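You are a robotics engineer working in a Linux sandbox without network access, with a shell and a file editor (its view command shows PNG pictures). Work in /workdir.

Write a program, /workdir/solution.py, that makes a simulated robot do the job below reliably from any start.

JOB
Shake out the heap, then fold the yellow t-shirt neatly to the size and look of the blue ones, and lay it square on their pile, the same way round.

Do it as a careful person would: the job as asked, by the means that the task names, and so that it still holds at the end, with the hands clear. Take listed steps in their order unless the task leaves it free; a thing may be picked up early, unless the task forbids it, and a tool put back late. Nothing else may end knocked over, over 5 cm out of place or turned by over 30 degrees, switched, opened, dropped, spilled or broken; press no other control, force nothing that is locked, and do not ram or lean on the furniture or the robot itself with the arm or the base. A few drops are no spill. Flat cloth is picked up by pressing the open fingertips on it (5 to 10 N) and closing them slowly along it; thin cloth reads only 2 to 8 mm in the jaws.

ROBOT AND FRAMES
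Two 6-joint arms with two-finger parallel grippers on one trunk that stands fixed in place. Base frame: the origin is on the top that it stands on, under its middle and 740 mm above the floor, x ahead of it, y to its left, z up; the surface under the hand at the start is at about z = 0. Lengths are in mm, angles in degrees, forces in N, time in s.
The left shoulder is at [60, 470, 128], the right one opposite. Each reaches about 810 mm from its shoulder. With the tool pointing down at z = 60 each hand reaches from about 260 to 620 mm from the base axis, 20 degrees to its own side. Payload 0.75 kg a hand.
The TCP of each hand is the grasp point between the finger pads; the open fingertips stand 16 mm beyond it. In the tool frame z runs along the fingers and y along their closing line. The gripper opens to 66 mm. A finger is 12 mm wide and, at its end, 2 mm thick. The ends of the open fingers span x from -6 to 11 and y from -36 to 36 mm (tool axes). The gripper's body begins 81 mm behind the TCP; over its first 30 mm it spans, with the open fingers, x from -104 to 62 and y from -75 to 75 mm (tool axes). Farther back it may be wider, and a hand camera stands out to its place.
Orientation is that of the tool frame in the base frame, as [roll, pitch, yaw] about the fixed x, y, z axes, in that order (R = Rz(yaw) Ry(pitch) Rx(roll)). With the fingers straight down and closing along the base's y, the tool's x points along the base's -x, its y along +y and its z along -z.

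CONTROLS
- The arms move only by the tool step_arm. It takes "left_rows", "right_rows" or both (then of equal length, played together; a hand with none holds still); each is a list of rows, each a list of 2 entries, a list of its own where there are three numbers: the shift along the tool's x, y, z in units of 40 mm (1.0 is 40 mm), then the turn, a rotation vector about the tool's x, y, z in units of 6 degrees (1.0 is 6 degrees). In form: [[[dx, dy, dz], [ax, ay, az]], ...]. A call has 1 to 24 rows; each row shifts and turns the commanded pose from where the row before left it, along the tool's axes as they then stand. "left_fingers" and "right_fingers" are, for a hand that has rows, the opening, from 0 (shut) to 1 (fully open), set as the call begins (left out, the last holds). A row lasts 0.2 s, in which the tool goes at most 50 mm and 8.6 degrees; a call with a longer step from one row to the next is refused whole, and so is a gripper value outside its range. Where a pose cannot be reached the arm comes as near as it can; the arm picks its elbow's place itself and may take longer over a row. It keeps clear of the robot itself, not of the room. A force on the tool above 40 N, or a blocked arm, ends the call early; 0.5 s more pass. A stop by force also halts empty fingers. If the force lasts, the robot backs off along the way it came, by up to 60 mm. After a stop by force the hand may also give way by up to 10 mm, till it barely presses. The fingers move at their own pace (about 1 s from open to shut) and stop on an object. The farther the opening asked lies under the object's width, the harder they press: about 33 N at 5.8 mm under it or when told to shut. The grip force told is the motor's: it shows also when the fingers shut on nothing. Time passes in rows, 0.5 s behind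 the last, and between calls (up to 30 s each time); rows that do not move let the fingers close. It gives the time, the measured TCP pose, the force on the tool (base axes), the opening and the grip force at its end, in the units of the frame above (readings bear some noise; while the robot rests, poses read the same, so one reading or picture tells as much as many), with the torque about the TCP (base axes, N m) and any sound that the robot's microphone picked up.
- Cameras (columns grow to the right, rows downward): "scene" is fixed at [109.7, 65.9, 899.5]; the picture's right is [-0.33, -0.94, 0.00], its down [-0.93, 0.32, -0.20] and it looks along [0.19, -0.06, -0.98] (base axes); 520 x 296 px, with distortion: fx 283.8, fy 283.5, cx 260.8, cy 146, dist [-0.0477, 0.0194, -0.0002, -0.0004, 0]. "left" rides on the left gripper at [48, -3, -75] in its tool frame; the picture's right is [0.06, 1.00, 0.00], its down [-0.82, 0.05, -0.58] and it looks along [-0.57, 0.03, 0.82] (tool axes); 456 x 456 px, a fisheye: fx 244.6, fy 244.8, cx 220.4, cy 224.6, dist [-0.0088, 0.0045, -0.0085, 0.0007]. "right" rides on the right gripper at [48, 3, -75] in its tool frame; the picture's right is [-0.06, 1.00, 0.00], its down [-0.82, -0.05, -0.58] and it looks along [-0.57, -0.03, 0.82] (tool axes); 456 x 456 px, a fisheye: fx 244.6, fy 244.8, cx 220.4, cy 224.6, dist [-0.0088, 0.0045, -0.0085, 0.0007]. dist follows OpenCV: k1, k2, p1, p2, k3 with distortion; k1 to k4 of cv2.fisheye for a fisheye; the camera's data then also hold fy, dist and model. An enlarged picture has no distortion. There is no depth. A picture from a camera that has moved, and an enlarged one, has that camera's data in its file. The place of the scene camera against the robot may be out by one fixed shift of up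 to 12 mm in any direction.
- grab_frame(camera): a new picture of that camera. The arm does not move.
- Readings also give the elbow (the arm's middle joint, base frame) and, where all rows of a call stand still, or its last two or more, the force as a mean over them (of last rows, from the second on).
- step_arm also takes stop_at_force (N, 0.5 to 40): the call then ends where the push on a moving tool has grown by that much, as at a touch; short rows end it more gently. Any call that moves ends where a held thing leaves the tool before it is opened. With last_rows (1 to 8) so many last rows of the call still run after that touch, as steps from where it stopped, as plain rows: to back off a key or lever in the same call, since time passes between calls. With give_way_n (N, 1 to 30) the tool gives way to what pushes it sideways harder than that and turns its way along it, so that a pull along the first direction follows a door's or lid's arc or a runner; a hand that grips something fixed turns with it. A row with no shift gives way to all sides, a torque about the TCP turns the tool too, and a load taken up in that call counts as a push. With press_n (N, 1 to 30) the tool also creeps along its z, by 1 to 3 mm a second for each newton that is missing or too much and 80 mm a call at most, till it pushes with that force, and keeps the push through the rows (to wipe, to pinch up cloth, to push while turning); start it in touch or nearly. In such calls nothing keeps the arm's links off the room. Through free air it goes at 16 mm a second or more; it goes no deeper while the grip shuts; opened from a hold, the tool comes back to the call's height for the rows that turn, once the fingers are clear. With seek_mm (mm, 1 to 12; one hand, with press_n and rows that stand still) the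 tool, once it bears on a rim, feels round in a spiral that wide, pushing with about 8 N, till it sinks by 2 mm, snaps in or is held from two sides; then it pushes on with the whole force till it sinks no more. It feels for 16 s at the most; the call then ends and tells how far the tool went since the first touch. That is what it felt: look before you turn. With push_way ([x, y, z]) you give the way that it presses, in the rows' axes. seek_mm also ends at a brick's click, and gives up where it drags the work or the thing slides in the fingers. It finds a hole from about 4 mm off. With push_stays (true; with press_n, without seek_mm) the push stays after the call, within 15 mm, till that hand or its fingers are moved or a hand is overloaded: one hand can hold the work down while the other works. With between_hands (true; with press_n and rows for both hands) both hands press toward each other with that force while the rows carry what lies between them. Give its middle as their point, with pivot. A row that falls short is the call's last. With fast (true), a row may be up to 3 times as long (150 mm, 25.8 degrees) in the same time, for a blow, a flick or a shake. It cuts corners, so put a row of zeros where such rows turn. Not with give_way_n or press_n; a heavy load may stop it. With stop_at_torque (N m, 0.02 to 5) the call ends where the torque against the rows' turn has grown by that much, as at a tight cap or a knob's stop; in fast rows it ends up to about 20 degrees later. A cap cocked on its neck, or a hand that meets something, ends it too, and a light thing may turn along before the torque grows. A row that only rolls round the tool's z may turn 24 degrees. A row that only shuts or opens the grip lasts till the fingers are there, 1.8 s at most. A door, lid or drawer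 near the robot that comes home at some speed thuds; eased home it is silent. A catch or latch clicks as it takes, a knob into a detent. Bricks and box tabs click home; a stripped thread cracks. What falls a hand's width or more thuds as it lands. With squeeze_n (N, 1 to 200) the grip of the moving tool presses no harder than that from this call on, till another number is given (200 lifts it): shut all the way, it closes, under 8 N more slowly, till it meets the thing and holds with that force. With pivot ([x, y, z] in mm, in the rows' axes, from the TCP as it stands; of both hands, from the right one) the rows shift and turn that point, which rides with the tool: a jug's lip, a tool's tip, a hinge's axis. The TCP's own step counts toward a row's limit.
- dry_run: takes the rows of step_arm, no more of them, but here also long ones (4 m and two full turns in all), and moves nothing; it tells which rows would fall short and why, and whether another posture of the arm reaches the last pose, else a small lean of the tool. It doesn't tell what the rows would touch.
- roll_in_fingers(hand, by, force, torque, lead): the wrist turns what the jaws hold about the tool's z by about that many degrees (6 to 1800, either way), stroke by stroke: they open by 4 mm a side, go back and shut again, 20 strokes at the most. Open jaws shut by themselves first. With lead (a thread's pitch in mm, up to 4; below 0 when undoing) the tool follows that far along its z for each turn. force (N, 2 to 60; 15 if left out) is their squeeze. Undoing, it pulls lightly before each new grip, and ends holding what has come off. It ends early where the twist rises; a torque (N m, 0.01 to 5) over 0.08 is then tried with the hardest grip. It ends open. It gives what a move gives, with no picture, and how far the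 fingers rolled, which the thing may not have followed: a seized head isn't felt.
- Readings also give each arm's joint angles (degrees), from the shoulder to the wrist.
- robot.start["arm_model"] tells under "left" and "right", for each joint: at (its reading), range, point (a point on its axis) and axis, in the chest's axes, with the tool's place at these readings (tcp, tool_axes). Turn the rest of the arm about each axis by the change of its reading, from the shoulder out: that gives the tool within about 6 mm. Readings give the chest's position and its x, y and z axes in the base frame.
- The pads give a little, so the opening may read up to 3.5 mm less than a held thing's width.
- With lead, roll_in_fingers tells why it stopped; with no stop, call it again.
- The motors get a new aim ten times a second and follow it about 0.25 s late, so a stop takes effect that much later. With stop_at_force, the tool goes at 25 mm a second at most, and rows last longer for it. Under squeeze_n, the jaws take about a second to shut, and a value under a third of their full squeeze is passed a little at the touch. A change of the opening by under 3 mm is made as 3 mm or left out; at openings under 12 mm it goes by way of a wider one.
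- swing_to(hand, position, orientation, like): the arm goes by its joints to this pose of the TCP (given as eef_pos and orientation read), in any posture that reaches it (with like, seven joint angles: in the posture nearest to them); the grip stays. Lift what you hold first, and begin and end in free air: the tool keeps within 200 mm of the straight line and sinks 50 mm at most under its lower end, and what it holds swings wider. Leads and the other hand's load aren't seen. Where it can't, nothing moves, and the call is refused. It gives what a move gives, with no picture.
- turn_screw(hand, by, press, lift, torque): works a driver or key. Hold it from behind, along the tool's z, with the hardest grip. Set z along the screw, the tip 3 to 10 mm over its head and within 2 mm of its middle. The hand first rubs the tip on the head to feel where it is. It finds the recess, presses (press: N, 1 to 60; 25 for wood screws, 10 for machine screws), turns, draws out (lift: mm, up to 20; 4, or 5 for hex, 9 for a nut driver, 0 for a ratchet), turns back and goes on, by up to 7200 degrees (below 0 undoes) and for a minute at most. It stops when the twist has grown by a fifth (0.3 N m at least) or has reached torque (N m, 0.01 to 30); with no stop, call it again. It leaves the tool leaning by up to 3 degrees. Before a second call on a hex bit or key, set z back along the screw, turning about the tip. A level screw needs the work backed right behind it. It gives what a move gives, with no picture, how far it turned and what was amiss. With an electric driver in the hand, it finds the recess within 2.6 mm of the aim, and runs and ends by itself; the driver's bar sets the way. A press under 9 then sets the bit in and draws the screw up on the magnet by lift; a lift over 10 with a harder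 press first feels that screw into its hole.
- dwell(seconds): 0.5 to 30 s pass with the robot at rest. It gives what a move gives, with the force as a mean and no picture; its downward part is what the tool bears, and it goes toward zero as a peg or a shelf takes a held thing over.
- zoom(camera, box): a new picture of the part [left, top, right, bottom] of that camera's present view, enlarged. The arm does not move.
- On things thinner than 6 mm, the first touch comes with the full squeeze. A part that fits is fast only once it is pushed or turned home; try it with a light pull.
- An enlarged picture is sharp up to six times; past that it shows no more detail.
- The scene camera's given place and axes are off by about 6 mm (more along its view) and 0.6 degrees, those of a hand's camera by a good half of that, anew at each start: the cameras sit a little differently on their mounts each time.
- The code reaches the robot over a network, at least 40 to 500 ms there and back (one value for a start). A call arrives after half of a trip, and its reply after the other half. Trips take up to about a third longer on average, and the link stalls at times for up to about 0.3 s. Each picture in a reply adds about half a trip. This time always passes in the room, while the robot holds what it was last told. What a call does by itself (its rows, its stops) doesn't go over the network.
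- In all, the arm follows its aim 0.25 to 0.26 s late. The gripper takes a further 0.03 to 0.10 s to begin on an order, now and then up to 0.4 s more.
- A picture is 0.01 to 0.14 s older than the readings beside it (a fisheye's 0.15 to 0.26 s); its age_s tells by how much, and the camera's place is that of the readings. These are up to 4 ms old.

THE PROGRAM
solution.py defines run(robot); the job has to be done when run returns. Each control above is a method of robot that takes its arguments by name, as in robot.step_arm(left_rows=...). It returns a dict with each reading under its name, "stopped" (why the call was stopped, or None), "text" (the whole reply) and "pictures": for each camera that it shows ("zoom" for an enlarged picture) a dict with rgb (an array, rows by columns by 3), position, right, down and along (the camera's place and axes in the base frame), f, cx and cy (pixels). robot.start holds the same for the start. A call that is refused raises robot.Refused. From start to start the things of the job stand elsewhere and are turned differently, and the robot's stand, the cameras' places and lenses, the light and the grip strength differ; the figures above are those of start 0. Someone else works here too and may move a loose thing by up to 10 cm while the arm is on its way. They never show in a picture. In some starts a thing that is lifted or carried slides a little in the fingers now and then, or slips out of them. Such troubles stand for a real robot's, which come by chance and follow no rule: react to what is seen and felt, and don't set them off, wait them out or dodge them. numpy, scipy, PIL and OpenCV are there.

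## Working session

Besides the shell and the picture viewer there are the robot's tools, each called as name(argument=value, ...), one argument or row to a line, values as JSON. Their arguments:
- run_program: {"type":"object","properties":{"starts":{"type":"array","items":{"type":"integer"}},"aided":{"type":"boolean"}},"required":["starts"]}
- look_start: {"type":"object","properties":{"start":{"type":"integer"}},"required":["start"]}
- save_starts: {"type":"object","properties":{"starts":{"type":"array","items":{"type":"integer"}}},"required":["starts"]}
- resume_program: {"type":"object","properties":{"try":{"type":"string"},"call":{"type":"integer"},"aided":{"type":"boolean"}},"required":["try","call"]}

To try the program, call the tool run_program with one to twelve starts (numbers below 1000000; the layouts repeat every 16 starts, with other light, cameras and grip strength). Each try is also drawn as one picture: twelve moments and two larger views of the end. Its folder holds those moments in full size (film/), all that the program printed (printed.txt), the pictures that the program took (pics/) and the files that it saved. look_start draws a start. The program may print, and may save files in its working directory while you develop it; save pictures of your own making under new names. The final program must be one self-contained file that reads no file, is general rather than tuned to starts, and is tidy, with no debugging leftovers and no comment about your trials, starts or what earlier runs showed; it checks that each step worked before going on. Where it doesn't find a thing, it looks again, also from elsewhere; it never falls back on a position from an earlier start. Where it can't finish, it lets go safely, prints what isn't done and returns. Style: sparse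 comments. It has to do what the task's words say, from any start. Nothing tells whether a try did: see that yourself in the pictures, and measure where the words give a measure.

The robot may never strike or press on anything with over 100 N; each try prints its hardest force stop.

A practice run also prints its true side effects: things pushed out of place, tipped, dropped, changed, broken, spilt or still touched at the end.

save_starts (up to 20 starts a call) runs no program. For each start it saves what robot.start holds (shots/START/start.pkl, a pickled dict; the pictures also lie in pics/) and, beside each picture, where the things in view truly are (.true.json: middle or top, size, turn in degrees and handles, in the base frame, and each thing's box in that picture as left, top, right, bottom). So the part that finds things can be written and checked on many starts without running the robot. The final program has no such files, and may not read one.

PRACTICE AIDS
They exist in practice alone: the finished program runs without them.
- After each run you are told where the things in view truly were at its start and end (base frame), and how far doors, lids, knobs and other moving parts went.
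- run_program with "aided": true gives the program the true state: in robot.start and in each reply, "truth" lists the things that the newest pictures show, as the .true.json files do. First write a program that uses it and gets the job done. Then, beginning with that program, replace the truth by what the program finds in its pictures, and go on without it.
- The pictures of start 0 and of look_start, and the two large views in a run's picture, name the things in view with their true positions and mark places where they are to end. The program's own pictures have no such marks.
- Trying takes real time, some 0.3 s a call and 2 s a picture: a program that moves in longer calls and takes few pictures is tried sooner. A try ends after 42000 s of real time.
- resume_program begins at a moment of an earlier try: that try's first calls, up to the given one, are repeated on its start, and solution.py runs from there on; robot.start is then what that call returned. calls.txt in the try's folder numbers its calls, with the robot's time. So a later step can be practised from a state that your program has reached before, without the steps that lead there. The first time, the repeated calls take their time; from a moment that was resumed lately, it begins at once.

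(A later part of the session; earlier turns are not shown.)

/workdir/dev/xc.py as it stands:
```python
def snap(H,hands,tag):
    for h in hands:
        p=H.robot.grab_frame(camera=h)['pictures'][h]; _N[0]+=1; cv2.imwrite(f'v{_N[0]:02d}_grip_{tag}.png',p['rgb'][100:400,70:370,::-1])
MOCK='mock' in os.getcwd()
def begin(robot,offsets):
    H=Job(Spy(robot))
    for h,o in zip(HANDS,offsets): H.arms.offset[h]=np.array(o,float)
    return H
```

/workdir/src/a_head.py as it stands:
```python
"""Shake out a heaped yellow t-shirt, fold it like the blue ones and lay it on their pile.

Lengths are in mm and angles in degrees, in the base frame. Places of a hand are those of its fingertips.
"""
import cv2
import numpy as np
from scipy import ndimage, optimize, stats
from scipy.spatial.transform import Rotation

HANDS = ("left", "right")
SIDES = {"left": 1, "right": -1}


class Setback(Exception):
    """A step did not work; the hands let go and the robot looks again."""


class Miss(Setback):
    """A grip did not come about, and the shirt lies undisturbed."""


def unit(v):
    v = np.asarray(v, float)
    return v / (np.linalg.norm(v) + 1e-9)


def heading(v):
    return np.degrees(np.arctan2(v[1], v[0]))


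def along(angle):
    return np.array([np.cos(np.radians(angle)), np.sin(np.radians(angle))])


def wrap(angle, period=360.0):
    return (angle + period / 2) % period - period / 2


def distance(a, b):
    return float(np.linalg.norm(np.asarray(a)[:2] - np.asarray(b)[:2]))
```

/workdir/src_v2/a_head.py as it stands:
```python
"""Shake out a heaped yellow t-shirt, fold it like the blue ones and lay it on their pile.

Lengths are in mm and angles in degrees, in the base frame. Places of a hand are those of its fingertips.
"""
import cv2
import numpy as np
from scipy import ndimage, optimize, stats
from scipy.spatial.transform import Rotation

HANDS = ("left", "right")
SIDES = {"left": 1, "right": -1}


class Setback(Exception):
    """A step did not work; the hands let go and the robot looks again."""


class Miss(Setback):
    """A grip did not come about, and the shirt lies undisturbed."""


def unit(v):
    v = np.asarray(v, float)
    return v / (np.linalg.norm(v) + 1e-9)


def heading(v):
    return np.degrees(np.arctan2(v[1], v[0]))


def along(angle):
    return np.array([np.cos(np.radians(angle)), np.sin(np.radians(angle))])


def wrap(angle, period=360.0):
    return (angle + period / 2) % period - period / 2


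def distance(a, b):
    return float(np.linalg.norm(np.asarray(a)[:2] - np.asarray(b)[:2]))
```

View /workdir/tmp/m.png

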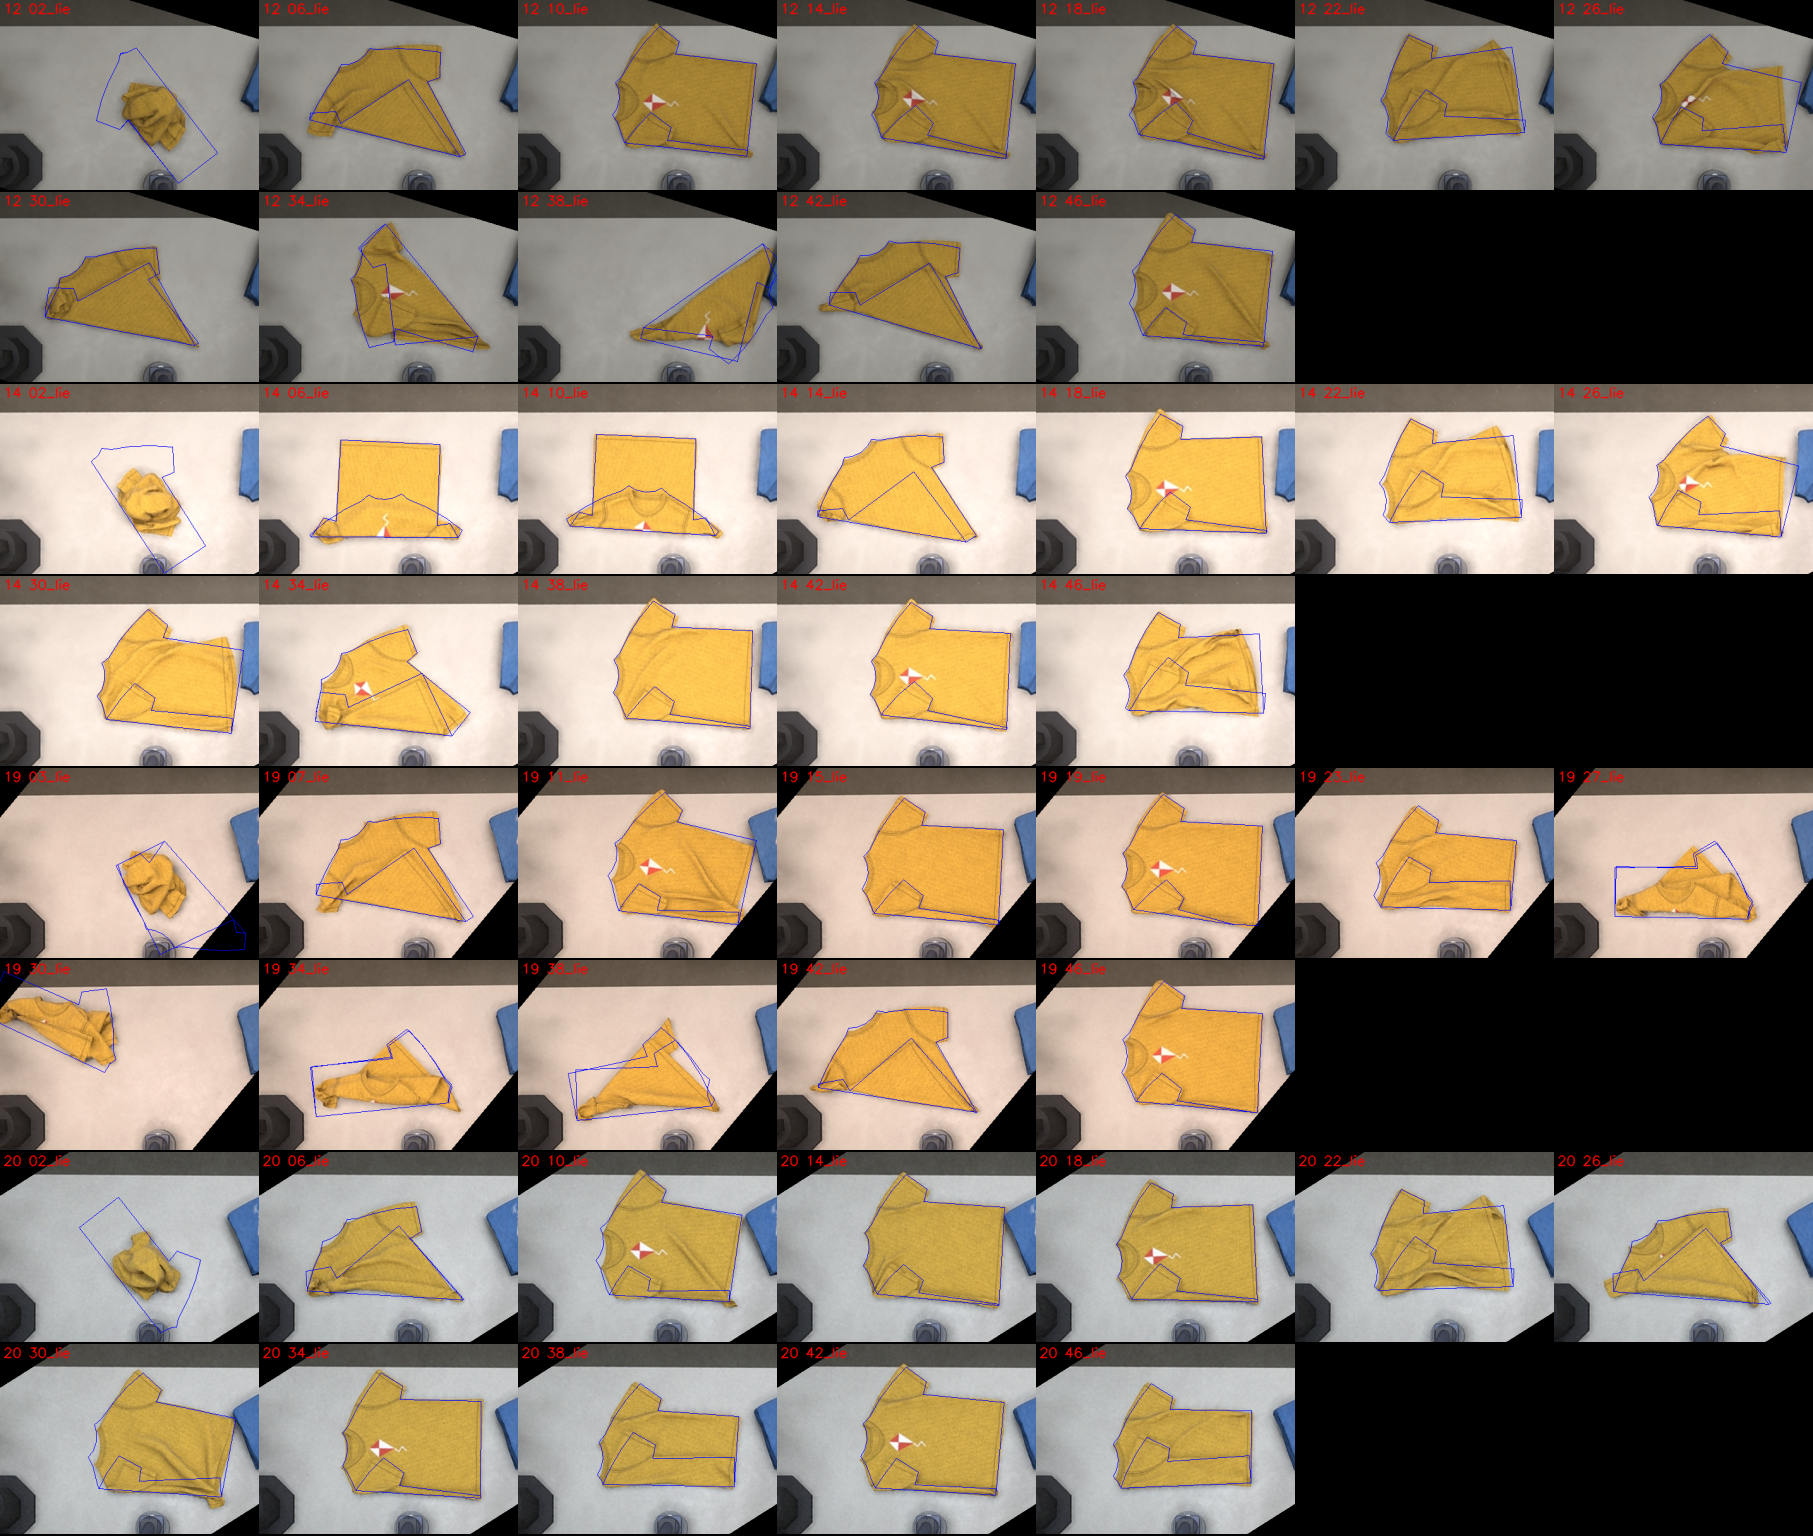

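```bash
cd /workdir; for s in 12 13 14 15 16 17 18 19 20 21 22 24; do echo "== $s"; awk '/lie \[/{f=($NF=="True" && $(NF-1)=="True")} f&&/lay \[|sight right|P R\[|SETBACK|stopped/{print}' runs/032_start$s/log.txt | cut -c1-130 | head -12; done
```

```text
== 12
<v11> lay [355. 145.] [ 311. -226.] 374
<v13> sight right [ 309. -246.] [-8.2045236  -5.71714899] 0.998 [10. -8.  2.]
  [46 t=110.3 +19] 4r P R[ 328 -248   31] F[2 2 6] w39.7 g0.1 
  [47 t=112.2 +19] 5r P R[ 324 -235   23] F[-4 -4  1] w0.0 g25.6 
SETBACK the right hand holds no cloth
<v15> lay [355. 147.] [ 312. -227.] 376
<v17> sight right [ 310. -246.] [0. 0.] 0.996 [18.2 -2.3  2. ]
  [57 t=134.0 +4] 4r P R[ 330 -247   31] F[2 1 4] w39.7 g0.0 
  [58 t=135.9 +10] 5r P R[ 326 -232   23] F[-4 -5  2] w0.0 g25.8 
SETBACK the right hand holds no cloth
<v19> lay [357. 151.] [ 312. -224.] 377
<v21> sight right [ 310. -243.] [-1.99878165  0.06979899] 0.995 [18.2 -2.3  2. ]
== 13
<v11> lay [344. 174.] [ 284. -188.] 368
<v13> sight right [ 281. -208.] [6. 2.] 0.999 [ 0.   2.  -0.6]
  [48 t=94.8 +17] 4r P R[ 276 -209   27] F[1 1 7] w38.8 g0.1 
  [49 t=96.5 +23] 5r P R[ 274 -196   19] F[-2 -4  2] w0.0 g22.7 
SETBACK the right hand holds no cloth
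<v15> lay [344. 175.] [ 285. -196.] 375
<v17> sight right [ 282. -216.] [0. 0.] 0.999 [-6.   0.  -0.6]
  [59 t=112.1 +20] 4r P R[ 278 -214   32] F[3 4 6] w39.3 g0.1 
  [60 t=113.7 +25] 5r P R[ 276 -203   24] F[-3 -4  1] w0.0 g20.5 
SETBACK the right hand holds no cloth
<v19> lay [345. 179.] [ 287. -192.] 376
<v21> sight right [ 284. -212.] [0. 0.] 0.998 [-6.   0.  -0.6]
== 14
<v19> lay [331. 177.] [ 342. -196.] 373
<v21> sight right [ 343. -216.] [ 3.78816633 -6.13594295] 0.998 [ 14.9 -20.8  -0.3]
  [90 t=192.9 +3] 4r P R[ 356 -232   25] F[2 0 3] w39.1 g0.0 
  [91 t=194.1 +2] 3r P R[ 356 -232   23] F[2 0 2] w39.1 g0.0 
  [92 t=195.4 +7] 3r P R[ 356 -232   21] F[1 0 4] w39.1 g0.0 
  [93 t=196.8 +11] 4r P R[ 356 -231   18] F[1 2 2] w39.1 g0.0 
  [94 t=198.4 +23] 5r P R[ 354 -217   17] F[-5 -5  4] w1.5 g20.9 
<v43> lay [350. 158.] [ 332. -216.] 374
<v45> sight right [ 331. -236.] [8.06492561 1.71958568] 0.999 [ 13.  -12.8   1.4]
  [179 t=387.6 +10] 4r P R[ 335 -254   21] F[1 0 3] w39.5 g0.0 
  [180 t=388.8 +8] 3r P R[ 335 -253   18] F[2 0 6] w39.5 g0.1 
  [181 t=390.4 +12] 5r P R[ 334 -238   17] F[-3 -5  5] w2.3 g21.2 
== 15
<v11> lay [353. 207.] [ 327. -168.] 375
<v13> sight right [ 326. -188.] [1.57658926 6.12489725] 1.0 [ 0.5 -4.5  4. ]
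  [46 t=93.3 +15] 4r P R[ 328 -196   35] F[5 5 5] w38.4 g0.1 
  [47 t=95.0 +25] 5r P R[ 322 -187   24] F[-2 -5  2] w0.0 g22.7 
SETBACK the right hand holds no cloth
<v15> lay [357. 209.] [ 326. -164.] 374
<v17> sight right [ 324. -184.] [0. 0.] 0.997 [ -1.1 -10.6   4. ]
  [57 t=110.3 +4] 4r P R[ 326 -195   34] F[2 1 2] w40.0 g0.0 
  [58 t=111.9 +8] 5r P R[ 322 -180   25] F[-3 -4  1] w0.0 g25.1 
SETBACK the right hand holds no cloth
<v19> lay [359. 211.] [ 327. -164.] 376
<v21> sight right [ 326. -184.] [0. 0.] 0.995 [ -1.1 -10.6   4. ]
== 16
<v11> lay [355. 153.] [ 325. -226.] 380
<v13> sight right [ 324. -245.] [-1.92898266  2.06858065] 0.999 [ 1.6 -0.2  2.3]
  [46 t=89.8 +7] 2r  L[357 151  23] F[-1  3 -1] w39.8 g0.1 R[ 345 -248   55] F[-2 -1  7] w39.8 g0.0 stopped in row 2 (right hand):
SETBACK stopped in row 2 (right hand): the force on the tool passed its limit at 45 N (the readings are from after the stop); the 
<v15> lay [355. 153.] [ 325. -226.] 379
<v17> sight right [ 324. -245.] [-1.99969539  0.03490481] 0.999 [ 3.5 -2.3  2.3]
  [53 t=98.8 +2] 2r  L[362 149  31] F[-2  2 -1] w39.8 g0.0 R[ 350 -249   56] F[-2 -1  6] w39.8 g0.1 stopped in row 2 (right hand):
SETBACK stopped in row 2 (right hand): the force on the tool passed its limit at 41 N (the readings are from after the stop); the 
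<v19> lay [356. 152.] [ 325. -226.] 379
<v21> sight right [ 324. -245.] [ 3.99939078 -0.06980963] 0.997 [ 5.5 -2.3  2.3]
  [61 t=108.5 +13] 4r P R[ 338 -250   54] F[ 8  3 12] w39.0 g0.1 
  [62 t=110.1 +17] 5r P R[ 324 -236   46] F[-4 -4  3] w0.0 g23.0 
== 17
<v12> lay [336. 175.] [ 344. -201.] 376
<v14> sight right [ 345. -221.] [ 0.06979899 -1.99878165] 0.997 [-30.1  -9.5   3.8]
  [53 t=110.8 +12] 4r P R[ 317 -233   23] F[1 1 2] w39.5 g0.2 
  [54 t=112.2 +17] 3r P R[ 317 -233   20] F[-1 -1  7] w39.7 g0.1 
  [55 t=114.0 +22] 5r P R[ 315 -217   20] F[-3 -6  5] w2.9 g23.9 
<v20> lay [358. 162.] [ 343. -216.] 378
<v22> sight right [ 343. -236.] [-0.13959799  3.99756331] 0.997 [-26.3  -3.3   3.4]
  [81 t=174.1 +14] 4r P R[ 317 -246   21] F[1 0 2] w39.9 g0.1 
  [82 t=175.5 +11] 3r P R[ 317 -246   20] F[-2 -3 10] w40.1 g0.7 
  [83 t=177.2 +19] 5r P R[ 316 -230   20] F[-4 -4  5] w2.9 g23.6 
<v34> lay [332. 166.] [ 331. -205.] 371
<v36> sight right [ 331. -225.] [-6.10380061  5.89437173] 0.995 [-30.3  -1.4   3.2]
== 18
<v11> lay [367. 150.] [ 314. -219.] 374
<v13> sight right [ 312. -239.] [-3.85796532 -4.13716129] 0.997 [-29.7  10.3   3.5]
  [47 t=83.6 +13] 4r P R[ 288 -228   28] F[1 1 4] w39.1 g0.0 
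  [48 t=84.8 +13] 3r P R[ 288 -228   27] F[ 1 -1  3] w39.1 g0.0 
  [49 t=86.3 +21] 5r P R[ 286 -212   21] F[-3 -4  4] w1.7 g25.2 
<v19> lay [351. 158.] [ 324. -224.] 383
<v21> sight right [ 324. -243.] [-2.06858065  1.92898266] 0.997 [-23.9  14.5   3.2]
  [75 t=144.8 +15] 2r  L[334 162  25] F[-2  2  0] w39.6 g0.0 R[ 308 -231   38] F[-1  0 -5] w39.4 g0.1 stopped in row 2 (right hand
SETBACK stopped in row 2 (right hand): the force on the tool passed its limit at 102 N (the readings are from after the stop); the
<v23> lay [352. 159.] [ 324. -224.] 384
<v25> sight right [ 323. -244.] [ 8.03368637 -1.86007614] 0.997 [-21.8  12.5   3.2]
  [83 t=154.6 +1] 4r P R[ 296 -229   34] F[0 0 2] w39.4 g0.0 
== 19
<v20> lay [350. 182.] [ 328. -192.] 374
<v22> sight right [ 327. -211.] [ 3.99756331 -0.13959799] 0.998 [ 2.1 -1.5  1.1]
  [83 t=177.1 +11] 4r P R[ 326 -215   21] F[2 0 3] w39.4 g0.0 
  [84 t=178.5 +14] 3r P R[ 326 -215   18] F[ 0 -1  5] w39.4 g0.1 
  [85 t=179.9 +13] 3r P R[ 326 -215   18] F[-2 -2  7] w39.4 g0.4 
  [86 t=181.7 +21] 5r P R[ 326 -198   16] F[-4 -6  4] w2.2 g26.9 
<v47> lay [366. 176.] [ 339. -190.] 367
<v49> sight right [ 338. -209.] [ 4. -2.] 0.999 [12.2 -5.2 -1.1]
  [215 t=483.6 +5] 4r P R[ 346 -214   20] F[1 0 3] w39.4 g0.1 
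  [216 t=485.0 +4] 3r P R[ 346 -214   18] F[0 1 4] w39.4 g0.1 
  [217 t=486.8 +10] 5r P R[ 346 -198   16] F[-4 -5  5] w2.5 g27.4 
SETBACK the shirt does not lie open
== 20
<v19> lay [330. 209.] [ 344. -168.] 376
<v21> sight right [ 345. -187.] [0.03490481 1.99969539] 0.996 [ -1.9 -12.    3. ]
  [71 t=141.0 +3] 4r P R[ 346 -204   25] F[1 2 5] w39.0 g0.1 
  [72 t=142.6 +14] 5r P R[ 343 -188   20] F[-3 -5  5] w1.5 g32.9 
<v35> lay [339. 196.] [ 334. -182.] 378
<v37> sight right [ 334. -202.] [12.  2.] 0.997 [ -0.1 -12.1   3.7]
  [134 t=275.9 +10] 4r P R[ 323 -217   21] F[1 0 2] w39.3 g0.1 
  [135 t=277.1 +9] 3r P R[ 322 -218   19] F[ 0 -1  8] w39.6 g0.0 
  [136 t=278.7 +12] 5r P R[ 320 -201   19] F[-4 -4  6] w2.1 g33.3 
<v43> lay [365. 181.] [ 331. -194.] 376
<v45> sight right [ 329. -214.] [8. 2.] 0.999 [  2.  -12.4   3.5]
  [162 t=327.6 +13] 4r P R[ 322 -228   23] F[0 2 4] w39.6 g0.0 
== 21
<v11> lay [353. 169.] [ 337. -208.] 377
<v13> sight right [ 337. -228.] [-4.20696029  5.85674698] 0.999 [ 4.1 11.9  2.8]
  [44 t=100.3 +6] 4r P R[ 347 -224   29] F[1 2 5] w39.3 g0.0 
  [45 t=102.2 +17] 5r P R[ 344 -210   19] F[-5 -3  1] w0.0 g15.3 
SETBACK the right hand holds no cloth
<v15> lay [355. 168.] [ 335. -216.] 384
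<v17> sight right [ 334. -235.] [-1.99725907 -0.10467191] 0.996 [8.3 6.1 2.8]
  [55 t=123.9 +4] 4r P R[ 345 -230   28] F[1 1 4] w39.9 g0.1 
  [56 t=125.4 +2] 3r P R[ 345 -230   27] F[1 0 4] w39.9 g0.1 
  [57 t=127.2 +16] 5r P R[ 342 -215   19] F[-3 -4  2] w0.0 g17.7 
SETBACK the right hand holds no cloth
<v19> lay [355. 165.] [ 333. -220.] 385
== 22
<v19> lay [356. 191.] [ 322. -182.] 374
<v21> sight right [ 320. -202.] [-2.10193098  1.89258716] 0.997 [ 1.6 -8.8  2.9]
  [81 t=166.3 +17] 4r P R[ 326 -212   26] F[2 0 5] w39.6 g0.0 
  [82 t=167.9 +18] 5r P R[ 323 -198   20] F[-4 -5  2] w2.2 g30.7 
<v27> lay [350. 191.] [ 316. -182.] 375
<v29> sight right [ 315. -202.] [7.92532762 2.27797763] 0.999 [11.7 -8.7  2.9]
  [109 t=221.3 +16] 4r P R[ 321 -214   23] F[2 2 4] w39.6 g0.1 
  [110 t=222.9 +21] 5r P R[ 318 -198   17] F[-2 -5  5] w0.0 g21.6 
SETBACK the right hand holds no cloth
<v31> lay [352. 193.] [ 318. -182.] 376
<v33> sight right [ 317. -201.] [-6.09644912  1.68324333] 0.998 [  3.8 -11.    2.9]
  [120 t=238.0 +2] 4r P R[ 328 -216   25] F[ 1 -1  3] w40.1 g0.1 
== 24
<v12> lay [355. 168.] [ 304. -194.] 365
<v14> sight right [ 302. -213.] [1.85561515 2.13464105] 0.998 [6.1 2.3 6.2]
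  [54 t=110.3 +21] 4r P R[ 303 -214   31] F[1 0 5] w40.0 g0.0 
  [55 t=111.7 +20] 3r P R[ 302 -214   31] F[0 2 9] w39.7 g0.0 
  [56 t=113.4 +27] 5r P R[ 306 -203   32] F[-3 -7  7] w2.3 g33.2 
<v28> lay [370. 178.] [ 308. -188.] 372
<v30> sight right [ 305. -207.] [-1.9951281  -0.13951295] 0.998 [ 4.5 -0.1  6.3]
  [116 t=264.1 +6] 4r P R[ 312 -209   26] F[1 0 2] w39.4 g0.2 
  [117 t=265.4 +9] 3r P R[ 312 -209   21] F[0 0 3] w39.4 g0.0 
  [118 t=266.8 +17] 3r P R[ 312 -209   21] F[0 0 8] w39.4 g0.9 
  [119 t=268.5 +22] 5r P R[ 312 -192   20] F[-4 -6  5] w2.6 g32.6 
```

```bash
cd /workdir; grep -B9 -A1 "passed its limit" runs/032_start18/log.txt | grep -v truth | cut -c1-200 | head -30;  echo; grep -B9 "passed its limit" runs/032_start16/log.txt | grep -v truth | cut -c1-200 | head -60
```

```text
  [68 t=135.7 +57] 2r  L[120 152  24] F[ 2 -5 -1] w23.5 g0.0 R[  96 -205   26] F[ 2  5 -1] w23.5 g0.0 
  [69 t=137.0 +13] 3r  L[ 92 157  67] F[ 1  0 -4] w23.5 g0.1 R[  66 -210   66] F[ 0 -1 -3] w23.5 g0.1 
  [70 t=139.5 +4] 10r  L[252 507 184] F[-4 -1 -2] w23.5 g0.1 R[ 243 -486  223] F[-3  0 -4] w23.5 g0.1 
<v18> lie [254. -25. 269. 357. 145.] 0.953 True True
<v19> lay [351. 158.] [ 324. -224.] 383
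  [72 t=143.1 +6] 11r  L[339 150  48] F[ 1 -1  4] w39.6 g0.0 R[ 320 -233   52] F[2 1 4] w39.4 g0.0 
<v20> sight left [351. 158.] [-2.10193098  1.89258716] 0.991 [-14.2   6.8   2.8]
<v21> sight right [ 324. -243.] [-2.06858065  1.92898266] 0.997 [-23.9  14.5   3.2]
  [75 t=144.8 +15] 2r  L[334 162  25] F[-2  2  0] w39.6 g0.0 R[ 308 -231   38] F[-1  0 -5] w39.4 g0.1 stopped in row 2 (right hand): the force on the tool passed its limit at 102 N (the readings are f
SETBACK stopped in row 2 (right hand): the force on the tool passed its limit at 102 N (the readings are from after the stop); the commanded pose is now the measured one
  [76 t=145.7 +11] 2r  L[334 162  25] F[-2  1 -1] w39.6 g0.0 R[ 308 -231   38] F[-1  0 -4] w39.4 g0.1 

  [39 t=79.9 +20] 2r  L[137 132  23] F[ 0 -4 -2] w23.8 g0.0 R[ 120 -223   26] F[-1 -2  0] w22.6 g0.1 
  [40 t=81.1 +16] 3r  L[106 136  64] F[ 0  0 -3] w23.8 g0.1 R[  90 -228   66] F[ 1  0 -4] w22.6 g0.1 
  [41 t=84.8 +5] 15r  L[270 491 182] F[-2 -1 -2] w23.8 g0.0 R[ 269 -500  224] F[-4  2 -4] w22.6 g0.0 
<v10> lie [253. -26. 267. 359. 138.] 0.956 True True
<v11> lay [355. 153.] [ 325. -226.] 380
  [43 t=88.2 +2] 11r  L[357 125  50] F[0 0 3] w39.8 g0.1 R[ 345 -252   55] F[ 0 -1 10] w39.8 g0.8 
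<v12> sight left [355. 153.] [-3.57171736 -6.2644102 ] 0.993 [ 2.3 -8.2  0.2]
<v13> sight right [ 324. -245.] [-1.92898266  2.06858065] 0.999 [ 1.6 -0.2  2.3]
  [46 t=89.8 +7] 2r  L[357 151  23] F[-1  3 -1] w39.8 g0.1 R[ 345 -248   55] F[-2 -1  7] w39.8 g0.0 stopped in row 2 (right hand): the force on the tool passed its limit at 45 N (the readings are from
SETBACK stopped in row 2 (right hand): the force on the tool passed its limit at 45 N (the readings are from after the stop); the commanded pose is now the measured one
  [47 t=90.8 +9] 2r  L[357 151  23] F[-3  5  0] w39.8 g0.2 R[ 345 -250   55] F[-2 -2  7] w39.8 g0.4 
  [48 t=93.6 +7] 10r  L[275 496 185] F[ 4 -1  2] w39.8 g0.1 R[ 274 -502  223] F[-1  1 -5] w39.8 g0.1 
<v14> lie [252. -26. 267.  -0. 138.] 0.957 True True
<v15> lay [355. 153.] [ 325. -226.] 379
  [50 t=97.1 +2] 11r  L[364 129  59] F[0 0 2] w39.8 g0.0 R[ 350 -252   56] F[1 0 5] w39.8 g0.0 
<v16> sight left [355. 153.] [-3.9902562  -0.27902589] 0.994 [ 5.9 -1.9  0.2]
<v17> sight right [ 324. -245.] [-1.99969539  0.03490481] 0.999 [ 3.5 -2.3  2.3]
  [53 t=98.8 +2] 2r  L[362 149  31] F[-2  2 -1] w39.8 g0.0 R[ 350 -249   56] F[-2 -1  6] w39.8 g0.1 stopped in row 2 (right hand): the force on the tool passed its limit at 41 N (the readings are from
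SETBACK stopped in row 2 (right hand): the force on the tool passed its limit at 41 N (the readings are from after the stop); the commanded pose is now the measured one
--
SETBACK the right hand holds no cloth
  [66 t=121.1 +36] 2r  L[361 146  16] F[ 0 -1 10] w39.4 g0.0 R[ 324 -234   46] F[0 1 1] w39.8 g0.1 
  [67 t=123.7 +16] 10r  L[280 497 184] F[4 0 0] w39.8 g0.1 R[ 272 -497  219] F[ 0  0 -3] w40.2 g0.2 
<v22> lie [256. -23. 266. 356. 135.] 0.959 True True
<v23> lay [363. 151.] [ 328. -228.] 380
  [69 t=127.1 +2] 11r  L[371 133  45] F[1 1 3] w39.8 g0.0 R[ 350 -251   58] F[0 0 6] w40.2 g0.3 
<v24> sight left [363. 151.] [1.99725907 0.10467191] 0.983 [ 7.9 -1.8  0.3]
<v25> sight right [ 326. -248.] [13.24947983 -9.18973798] 0.984 [ 1.5 -2.2  2.3]
  [73 t=129.4 +16] 3r  L[364 149  19] F[-1  2 -2] w39.8 g0.0 R[ 322 -240   42] F[-1  0 -4] w40.2 g0.0 stopped in row 3 (right hand): the force on the tool passed its limit at 93 N (the readings are fr
SETBACK stopped in row 3 (right hand): the force on the tool passed its limit at 93 N (the readings are from after the stop); the commanded pose is now the measured one
```

```bash
cd /workdir && ls src src_v2 dev && wc -l src/* && cat dev/build.sh
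```

```text
dev:
build.sh
cam.py
devlog.py
e1.py
e2.py
e3.py
e4.py
e5.py
e6.py
e7.py
ends.py
lib0.py
mock.py
off.py
reg.py
rv.py
sheet.py
show.py
sv.py
t1.py
vs.py
x1.py
x10.py
x11.py
x12.py
x13.py
x14.py
x15.py
x16.py
x2.py
x3.py
x4.py
x5.py
x6.py
x7.py
x8.py
x9.py
xc.py
zoomv.py

src:
a_head.py
b_arms.py
c_view.py
d_shirt.py
d_tpile.py
e_hands.py
e_open.py
f_fold.py
g_stack.py
h_job.py

src_v2:
a_head.py
b_arms.py
c_view.py
d_shirt.py
d_tpile.py
e_hands.py
e_open.py
f_fold.py
g_stack.py
h_job.py
   41 src/a_head.py
  167 src/b_arms.py
  104 src/c_view.py
  116 src/d_shirt.py
   51 src/d_tpile.py
  222 src/e_hands.py
  165 src/e_open.py
   96 src/f_fold.py
  149 src/g_stack.py
   34 src/h_job.py
 1145 total
#!/bin/bash
cd /workdir; cat src/a_head.py dev/devlog.py src/[b-y]_*.py dev/xc.py dev/$1.py > solution.py
```

```bash
cd /workdir && cat src/a_head.py src/b_arms.py src/c_view.py
```

```text
"""Shake out a heaped yellow t-shirt, fold it like the blue ones and lay it on their pile.

Lengths are in mm and angles in degrees, in the base frame. Places of a hand are those of its fingertips.
"""
import cv2
import numpy as np
from scipy import ndimage, optimize, stats
from scipy.spatial.transform import Rotation

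HANDS = ("left", "right")
SIDES = {"left": 1, "right": -1}


class Setback(Exception):
    """A step did not work; the hands let go and the robot looks again."""


class Miss(Setback):
    """A grip did not come about, and the shirt lies undisturbed."""


def unit(v):
    v = np.asarray(v, float)
    return v / (np.linalg.norm(v) + 1e-9)


def heading(v):
    return np.degrees(np.arctan2(v[1], v[0]))


def along(angle):
    return np.array([np.cos(np.radians(angle)), np.sin(np.radians(angle))])


def wrap(angle, period=360.0):
    return (angle + period / 2) % period - period / 2


def distance(a, b):
    return float(np.linalg.norm(np.asarray(a)[:2] - np.asarray(b)[:2]))


# ---------------------------------------------------------------- arms

SHOULDER = {"left": np.array([60.0, 470.0, 128.0]), "right": np.array([60.0, -470.0, 128.0])}
UPPER_ARM, FOREARM, WRIST_TO_TIP, TCP_TO_TIP = 306.0, 300.0, 216.0, 16.0
LONGEST_SPAN = 588.0
ROW_TURN, ROLL_RANGE = 8.2, 167.0
UPRIGHT = dict.fromkeys(HANDS, (0.0, 0.0))
PARK = {"left": (270.0, 500.0, 170.0), "right": (270.0, -500.0, 210.0)}


def bearing(hand, tips):
    d = np.asarray(tips, float)[..., :2] - SHOULDER[hand][:2]
    return np.degrees(np.arctan2(d[..., 1], d[..., 0]))


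def free_yaw(hand, place, angle):
    """The angle as a yaw within the wrist's range at that place."""
    return float(bearing(hand, place) + wrap(angle - bearing(hand, place)))


def tool_axis(leans):
    """The fingers' direction for a lean: a level vector that points where the tips point, its length in degrees."""
    angle = np.linalg.norm(leans, axis=-1, keepdims=True) + 1e-9
    return np.concatenate([leans / angle * np.sin(np.radians(angle)), -np.cos(np.radians(angle))], axis=-1)


def posture(hand, tips, axis):
    """Shoulder-to-wrist length, the upper arm's rise and the forearm's direction for these fingertips."""
    wrist = tips - SHOULDER[hand] - WRIST_TO_TIP * axis
    out, span = np.linalg.norm(wrist[..., :2], axis=-1), np.linalg.norm(wrist, axis=-1)
    cosine = (UPPER_ARM ** 2 + span ** 2 - FOREARM ** 2) / (2 * UPPER_ARM * span)
    rise = np.arctan2(wrist[..., 2], out) + np.arccos(np.clip(cosine, -1, 1))
    elbow = UPPER_ARM * np.concatenate([wrist[..., :2] * (np.cos(rise) / out)[..., None], np.sin(rise)[..., None]], -1)
    return span, np.degrees(rise), (wrist - elbow) / FOREARM


def reaching_leans(hand, tips, wanted=(0.0, 0.0)):
    """The wanted leans, with as much outward lean added as each place needs; NaN where none reaches it."""
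    tips = np.atleast_2d(tips)
    leans = np.reshape(wanted, (-1, 1, 2)) + np.arange(131.0)[:, None] * along(bearing(hand, tips)).T[:, None]
    axis = tool_axis(leans)
    span, rise, forearm = posture(hand, tips[:, None], axis)
    ok = (span < LONGEST_SPAN) & (rise > 13) & (np.sum(forearm * axis, axis=-1) > -0.45)
    return np.where(ok.any(1)[:, None], leans[np.arange(len(tips)), ok.argmax(1)], np.nan)


def tool_poses(hand, tips, leans, yaws, twists):
    """TCP places and tool rotations for rows of fingertip places, leans, yaws and small extra turns."""
    out, toward, axis = bearing(hand, tips), np.degrees(np.arctan2(leans[:, 1], leans[:, 0])), tool_axis(leans)

    def turned(yaw):
        return Rotation.from_euler("ZYZ", np.c_[toward, 180 - np.linalg.norm(leans, axis=1), toward - yaw], degrees=True)

    hinge, closing = np.cross(posture(hand, tips, axis)[2], axis), turned(out).apply([0, 1, 0])
    roll = np.degrees(np.arctan2(np.sum(np.cross(hinge, closing) * axis, axis=1), np.sum(hinge * closing, axis=1)))
    middle = out + np.clip(wrap(roll, 180), -60, 60)
    turns = Rotation.from_rotvec(twists) * turned(np.clip(yaws, middle - ROLL_RANGE, middle + ROLL_RANGE))
    return tips - turns.apply([0, 0, TCP_TO_TIP]), turns


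class Arms:
    """Moves the fingertips along ways given in the scene camera's frame."""

    def __init__(self, robot):
        self.robot = robot
        self.readings = dict(robot.start)
        self.offset = {h: np.zeros(3) for h in HANDS}
        self.command = {h: self.pose(h) for h in HANDS}
        self.yaw = {h: heading(-self.pose(h)[1].apply([1, 0, 0])) for h in HANDS}
        self.lean = {h: np.zeros(2) for h in HANDS}

    def pose(self, hand):
        return (np.array(self.readings[hand + "_eef_pos"], float),
                Rotation.from_euler("xyz", self.readings[hand + "_orientation"], degrees=True))

    def tip(self, hand, commanded=False):
        tcp, turn = self.command[hand] if commanded else self.pose(hand)
        return tcp + turn.apply([0, 0, TCP_TO_TIP]) - self.offset[hand]

    def lag(self, hand):
        """How far the soft joints leave the fingertips behind their command."""
        return self.tip(hand, True) - self.tip(hand)

    def width(self, hand):
        return self.readings[hand + "_grip_width"]

    def play(self, poses, fingers=None, **options):
        count = len(next(iter(poses.values())))
        for first in range(0, count, 24):
            call = dict(options)
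            for hand, path in poses.items():
                call[hand + "_rows"] = [self._row(hand, *pose) for pose in path[first:first + 24]]
                if fingers is not None:
                    call[hand + "_fingers"] = fingers
            try:
                reply = self.robot.step_arm(**call)
            except self.robot.Refused as refusal:
                reply = {"stopped": f"refused: {refusal}"}
            self.readings.update(reply)
            trouble = reply["stopped"] or next((k for k in reply if "out of reach" in k), None)
            for hand in poses:
                if trouble or "press_n" in options or np.linalg.norm(self.lag(hand)) > 40:
                    self.command[hand] = self.pose(hand)
            if trouble:
                raise Setback(trouble)

    def _row(self, hand, tcp, turn):
        last_tcp, last_turn = self.command[hand]
        self.command[hand] = (tcp, turn)
        return [(last_turn.inv().apply(tcp - last_tcp) / 40).tolist(),
                ((last_turn.inv() * turn).as_rotvec(degrees=True) / 6).tolist()]

    def stay(self, hands, rows=1, fingers=None, **options):
        self.play({h: [self.command[h]] * rows for h in hands}, fingers, **options)

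    def move(self, ways, yaws=None, fingers=None, pace=48.0, rest=0, leans=None, **options):
        """Take each hand through its list of places, in step, turning it to its yaw on the way."""
        ways = {h: np.vstack([self.tip(h, True), way]) + self.offset[h] for h, way in ways.items()}
        legs = np.max([np.linalg.norm(np.diff(way, axis=0), axis=1) for way in ways.values()], axis=0)
        knots = np.r_[0, np.cumsum(legs + 0.01)]
        share = np.linspace(0, 1, int(knots[-1] / 6) + 20)
        tracks, effort = {}, 1e-6
        for hand, way in ways.items():
            tips = np.stack([np.interp(share * knots[-1], knots, column) for column in way.T], axis=1)
            out = tips[:, :2] - SHOULDER[hand][:2]
            nearest = np.interp(tips[:, 2:], (0, 120, 260), (202, 175, 130))
            tips[:, :2] += out * np.maximum(nearest / np.linalg.norm(out, axis=1, keepdims=True) - 1, 0)
            tips[0] = way[0]
            wanted = np.asarray((leans or self.lean)[hand], float)
            lean = reaching_leans(hand, tips, self.lean[hand] + np.outer(share, wanted - self.lean[hand]))
            beyond = np.isnan(lean[:, 0])
            if beyond[len(beyond) // 4:].any():
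                raise Setback(f"the {hand} hand cannot reach {way[-1].round()}")
            lean[beyond] = lean[~beyond][0]
            yaw = self.yaw[hand] + share * ((yaws or self.yaw)[hand] - self.yaw[hand])
            first = tool_poses(hand, tips[:1], lean[:1], yaw[:1], np.zeros((1, 3)))[1][0]
            twists = np.outer(1 - share, (self.command[hand][1] * first.inv()).as_rotvec())
            tracks[hand] = np.c_[tips, lean, yaw, twists]
            tcps, turns = tool_poses(hand, tips, lean, yaw, twists)
            effort = np.maximum(effort, np.linalg.norm(np.diff(tcps, axis=0), axis=1) / pace)
            effort = np.maximum(effort, np.degrees((turns[:-1].inv() * turns[1:]).magnitude()) / ROW_TURN)
        effort = np.r_[0, np.cumsum(effort)]
        marks = np.r_[np.linspace(0, effort[-1], int(effort[-1]) + 2)[1:], [effort[-1]] * rest]
        poses = {}
        for hand, track in tracks.items():
            rows = np.stack([np.interp(marks, effort, column) for column in track.T], axis=1)
            tcps, turns = tool_poses(hand, rows[:, :3], rows[:, 3:5], rows[:, 5], rows[:, 6:])
            poses[hand] = [(tcps[i], turns[i]) for i in range(len(marks))]
            self.yaw[hand] = rows[-1, 5]
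            self.lean[hand] = np.asarray((leans or self.lean)[hand], float)
        self.play(poses, fingers, **options)

    def shake(self, hands, stroke):
        swings = (0.8, 1.0, 0.2, 0.0, 0.8, 1.0, 0.2, 0.0, 0.0)
        self.play({h: [(self.command[h][0] + k * np.asarray(stroke), self.command[h][1]) for k in swings]
                   for h in hands}, fast=True)

    def park(self, hands=HANDS):
        ways = {}
        for hand in hands:
            x, y, z = self.tip(hand)
            if distance((x, y), PARK[hand]) > 30:
                ways[hand] = [(x, y, max(z, 110)), PARK[hand]]
        if ways:
            self.move(ways, {"left": -30.0, "right": 30.0}, leans=UPRIGHT)


# ---------------------------------------------------------------- pictures

CELL = 2.0
WORK_AREA = (-20, 580, -320, 500)


def around(place, half):
    return place[0] - half, place[0] + half, place[1] - half, place[1] + half


def project(picture, points):
    """Pixels of base-frame points, and whether each lies in the picture."""
    d = np.asarray(points, float) - np.asarray(picture["position"])
    x, y, z = (d @ np.asarray(picture[axis]) for axis in ("right", "down", "along"))
    k = picture.get("dist")
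    if picture.get("model") == "fisheye":
        r = np.hypot(x, y) + 1e-9
        angle = np.arctan2(r, z)
        scale = angle * np.polyval([*k[::-1], 1], angle ** 2) / r
        u, v, seen = x * scale, y * scale, angle < 0.98
    else:
        u, v = x / np.maximum(z, 1), y / np.maximum(z, 1)
        r2 = u * u + v * v
        seen = r2 < 2.5
        if k is not None and len(k):
            scale = 1 + k[0] * r2 + k[1] * r2 ** 2 + k[4] * r2 ** 3
            u, v = (u * scale + 2 * k[2] * u * v + k[3] * (r2 + 2 * u * u),
                    v * scale + k[2] * (r2 + 2 * v * v) + 2 * k[3] * u * v)
    u, v = u * picture["f"] + picture["cx"], v * picture.get("fy", picture["f"]) + picture["cy"]
    rows, columns = picture["rgb"].shape[:2]
    return u, v, seen & (u > 1) & (v > 1) & (u < columns - 2) & (v < rows - 2)


def largest_part(mask):
    labels, count = ndimage.label(mask)
    if not count:
        return mask
    return ndimage.binary_fill_holes(labels == np.bincount(labels[mask]).argmax())


def paint(polygons, shape, origin, cell):
    image = np.zeros(shape, "u1")
    for polygon in polygons:
        cv2.fillPoly(image, [((polygon - origin) / cell * 16)[:, ::-1].round().astype("i4")], 1, shift=4)
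    return image > 0


def overlap(a, b):
    return np.count_nonzero(a & b) / max(np.count_nonzero(a | b), 1)


def climb(score, values, steps, rounds):
    """The best score near the given values, and the values that give it."""
    simplex = np.asarray(values, float) + np.vstack([np.zeros(len(steps)), np.diag(steps)])
    found = optimize.minimize(lambda v: -score(v), simplex[0], method="Nelder-Mead",
                              options={"initial_simplex": simplex, "maxfev": rounds})
    return -found.fun, found.x


class TopView:
    """A picture laid onto a level plane; cell (i, j) lies at origin + CELL * (i, j)."""

    def __init__(self, picture, area=WORK_AREA, height=4.0):
        self.origin = np.array([area[0], area[2]], float)
        self.camera, self.height = np.asarray(picture["position"], float), height
        x, y = np.meshgrid(np.arange(area[0], area[1], CELL), np.arange(area[2], area[3], CELL), indexing="ij")
        self.places = np.stack([x, y], axis=-1)
        self.points = np.dstack([x, y, np.full_like(x, height)])
        u, v, self.seen = project(picture, self.points)
        self.rgb = cv2.remap(picture["rgb"], u.astype("f4"), v.astype("f4"), cv2.INTER_LINEAR)
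        self.rgb[~self.seen] = 0

    def colour(self, hues, saturation):
        hue, sat, value = cv2.split(cv2.cvtColor(cv2.GaussianBlur(self.rgb, (3, 3), 0), cv2.COLOR_RGB2HSV))
        return (hue >= hues[0]) & (hue <= hues[1]) & (sat > saturation) & (value > 35) & self.seen

    def yellow(self):
        return largest_part(self.colour((13, 32), 112) | self.red())

    def red(self):
        return self.colour((0, 8), 110) | self.colour((172, 180), 110)

    def blue(self):
        return largest_part(self.colour((98, 118), 75))

    def shown_at(self, places, height):
        """Where places at another height show in this view."""
        return self.camera[:2] + (places - self.camera[:2]) * (self.camera[2] - self.height) / (self.camera[2] - height)

    def at(self, image, places, outside=0.0):
        cells = (np.asarray(places, float) - self.origin) / CELL
        return ndimage.map_coordinates(image.astype("f4"), np.moveaxis(cells, -1, 0), order=1, cval=outside)


def view_past_fingers(picture, tcp, turn, area, height):
    """The top view from a hand's camera, without what the fingers hide."""
    view = TopView(picture, area, height)
    camera = turn.inv().apply(np.asarray(picture["position"]) - tcp)
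    rays = (view.points - tcp) @ turn.as_matrix() - camera
    x, y, _ = np.moveaxis(camera + rays * (TCP_TO_TIP - camera[2]) / np.maximum(rays[..., 2:], 1), -1, 0)
    view.seen &= x > 15 - 0.3 * np.maximum(np.abs(y) - 30, 0)
    return view
```

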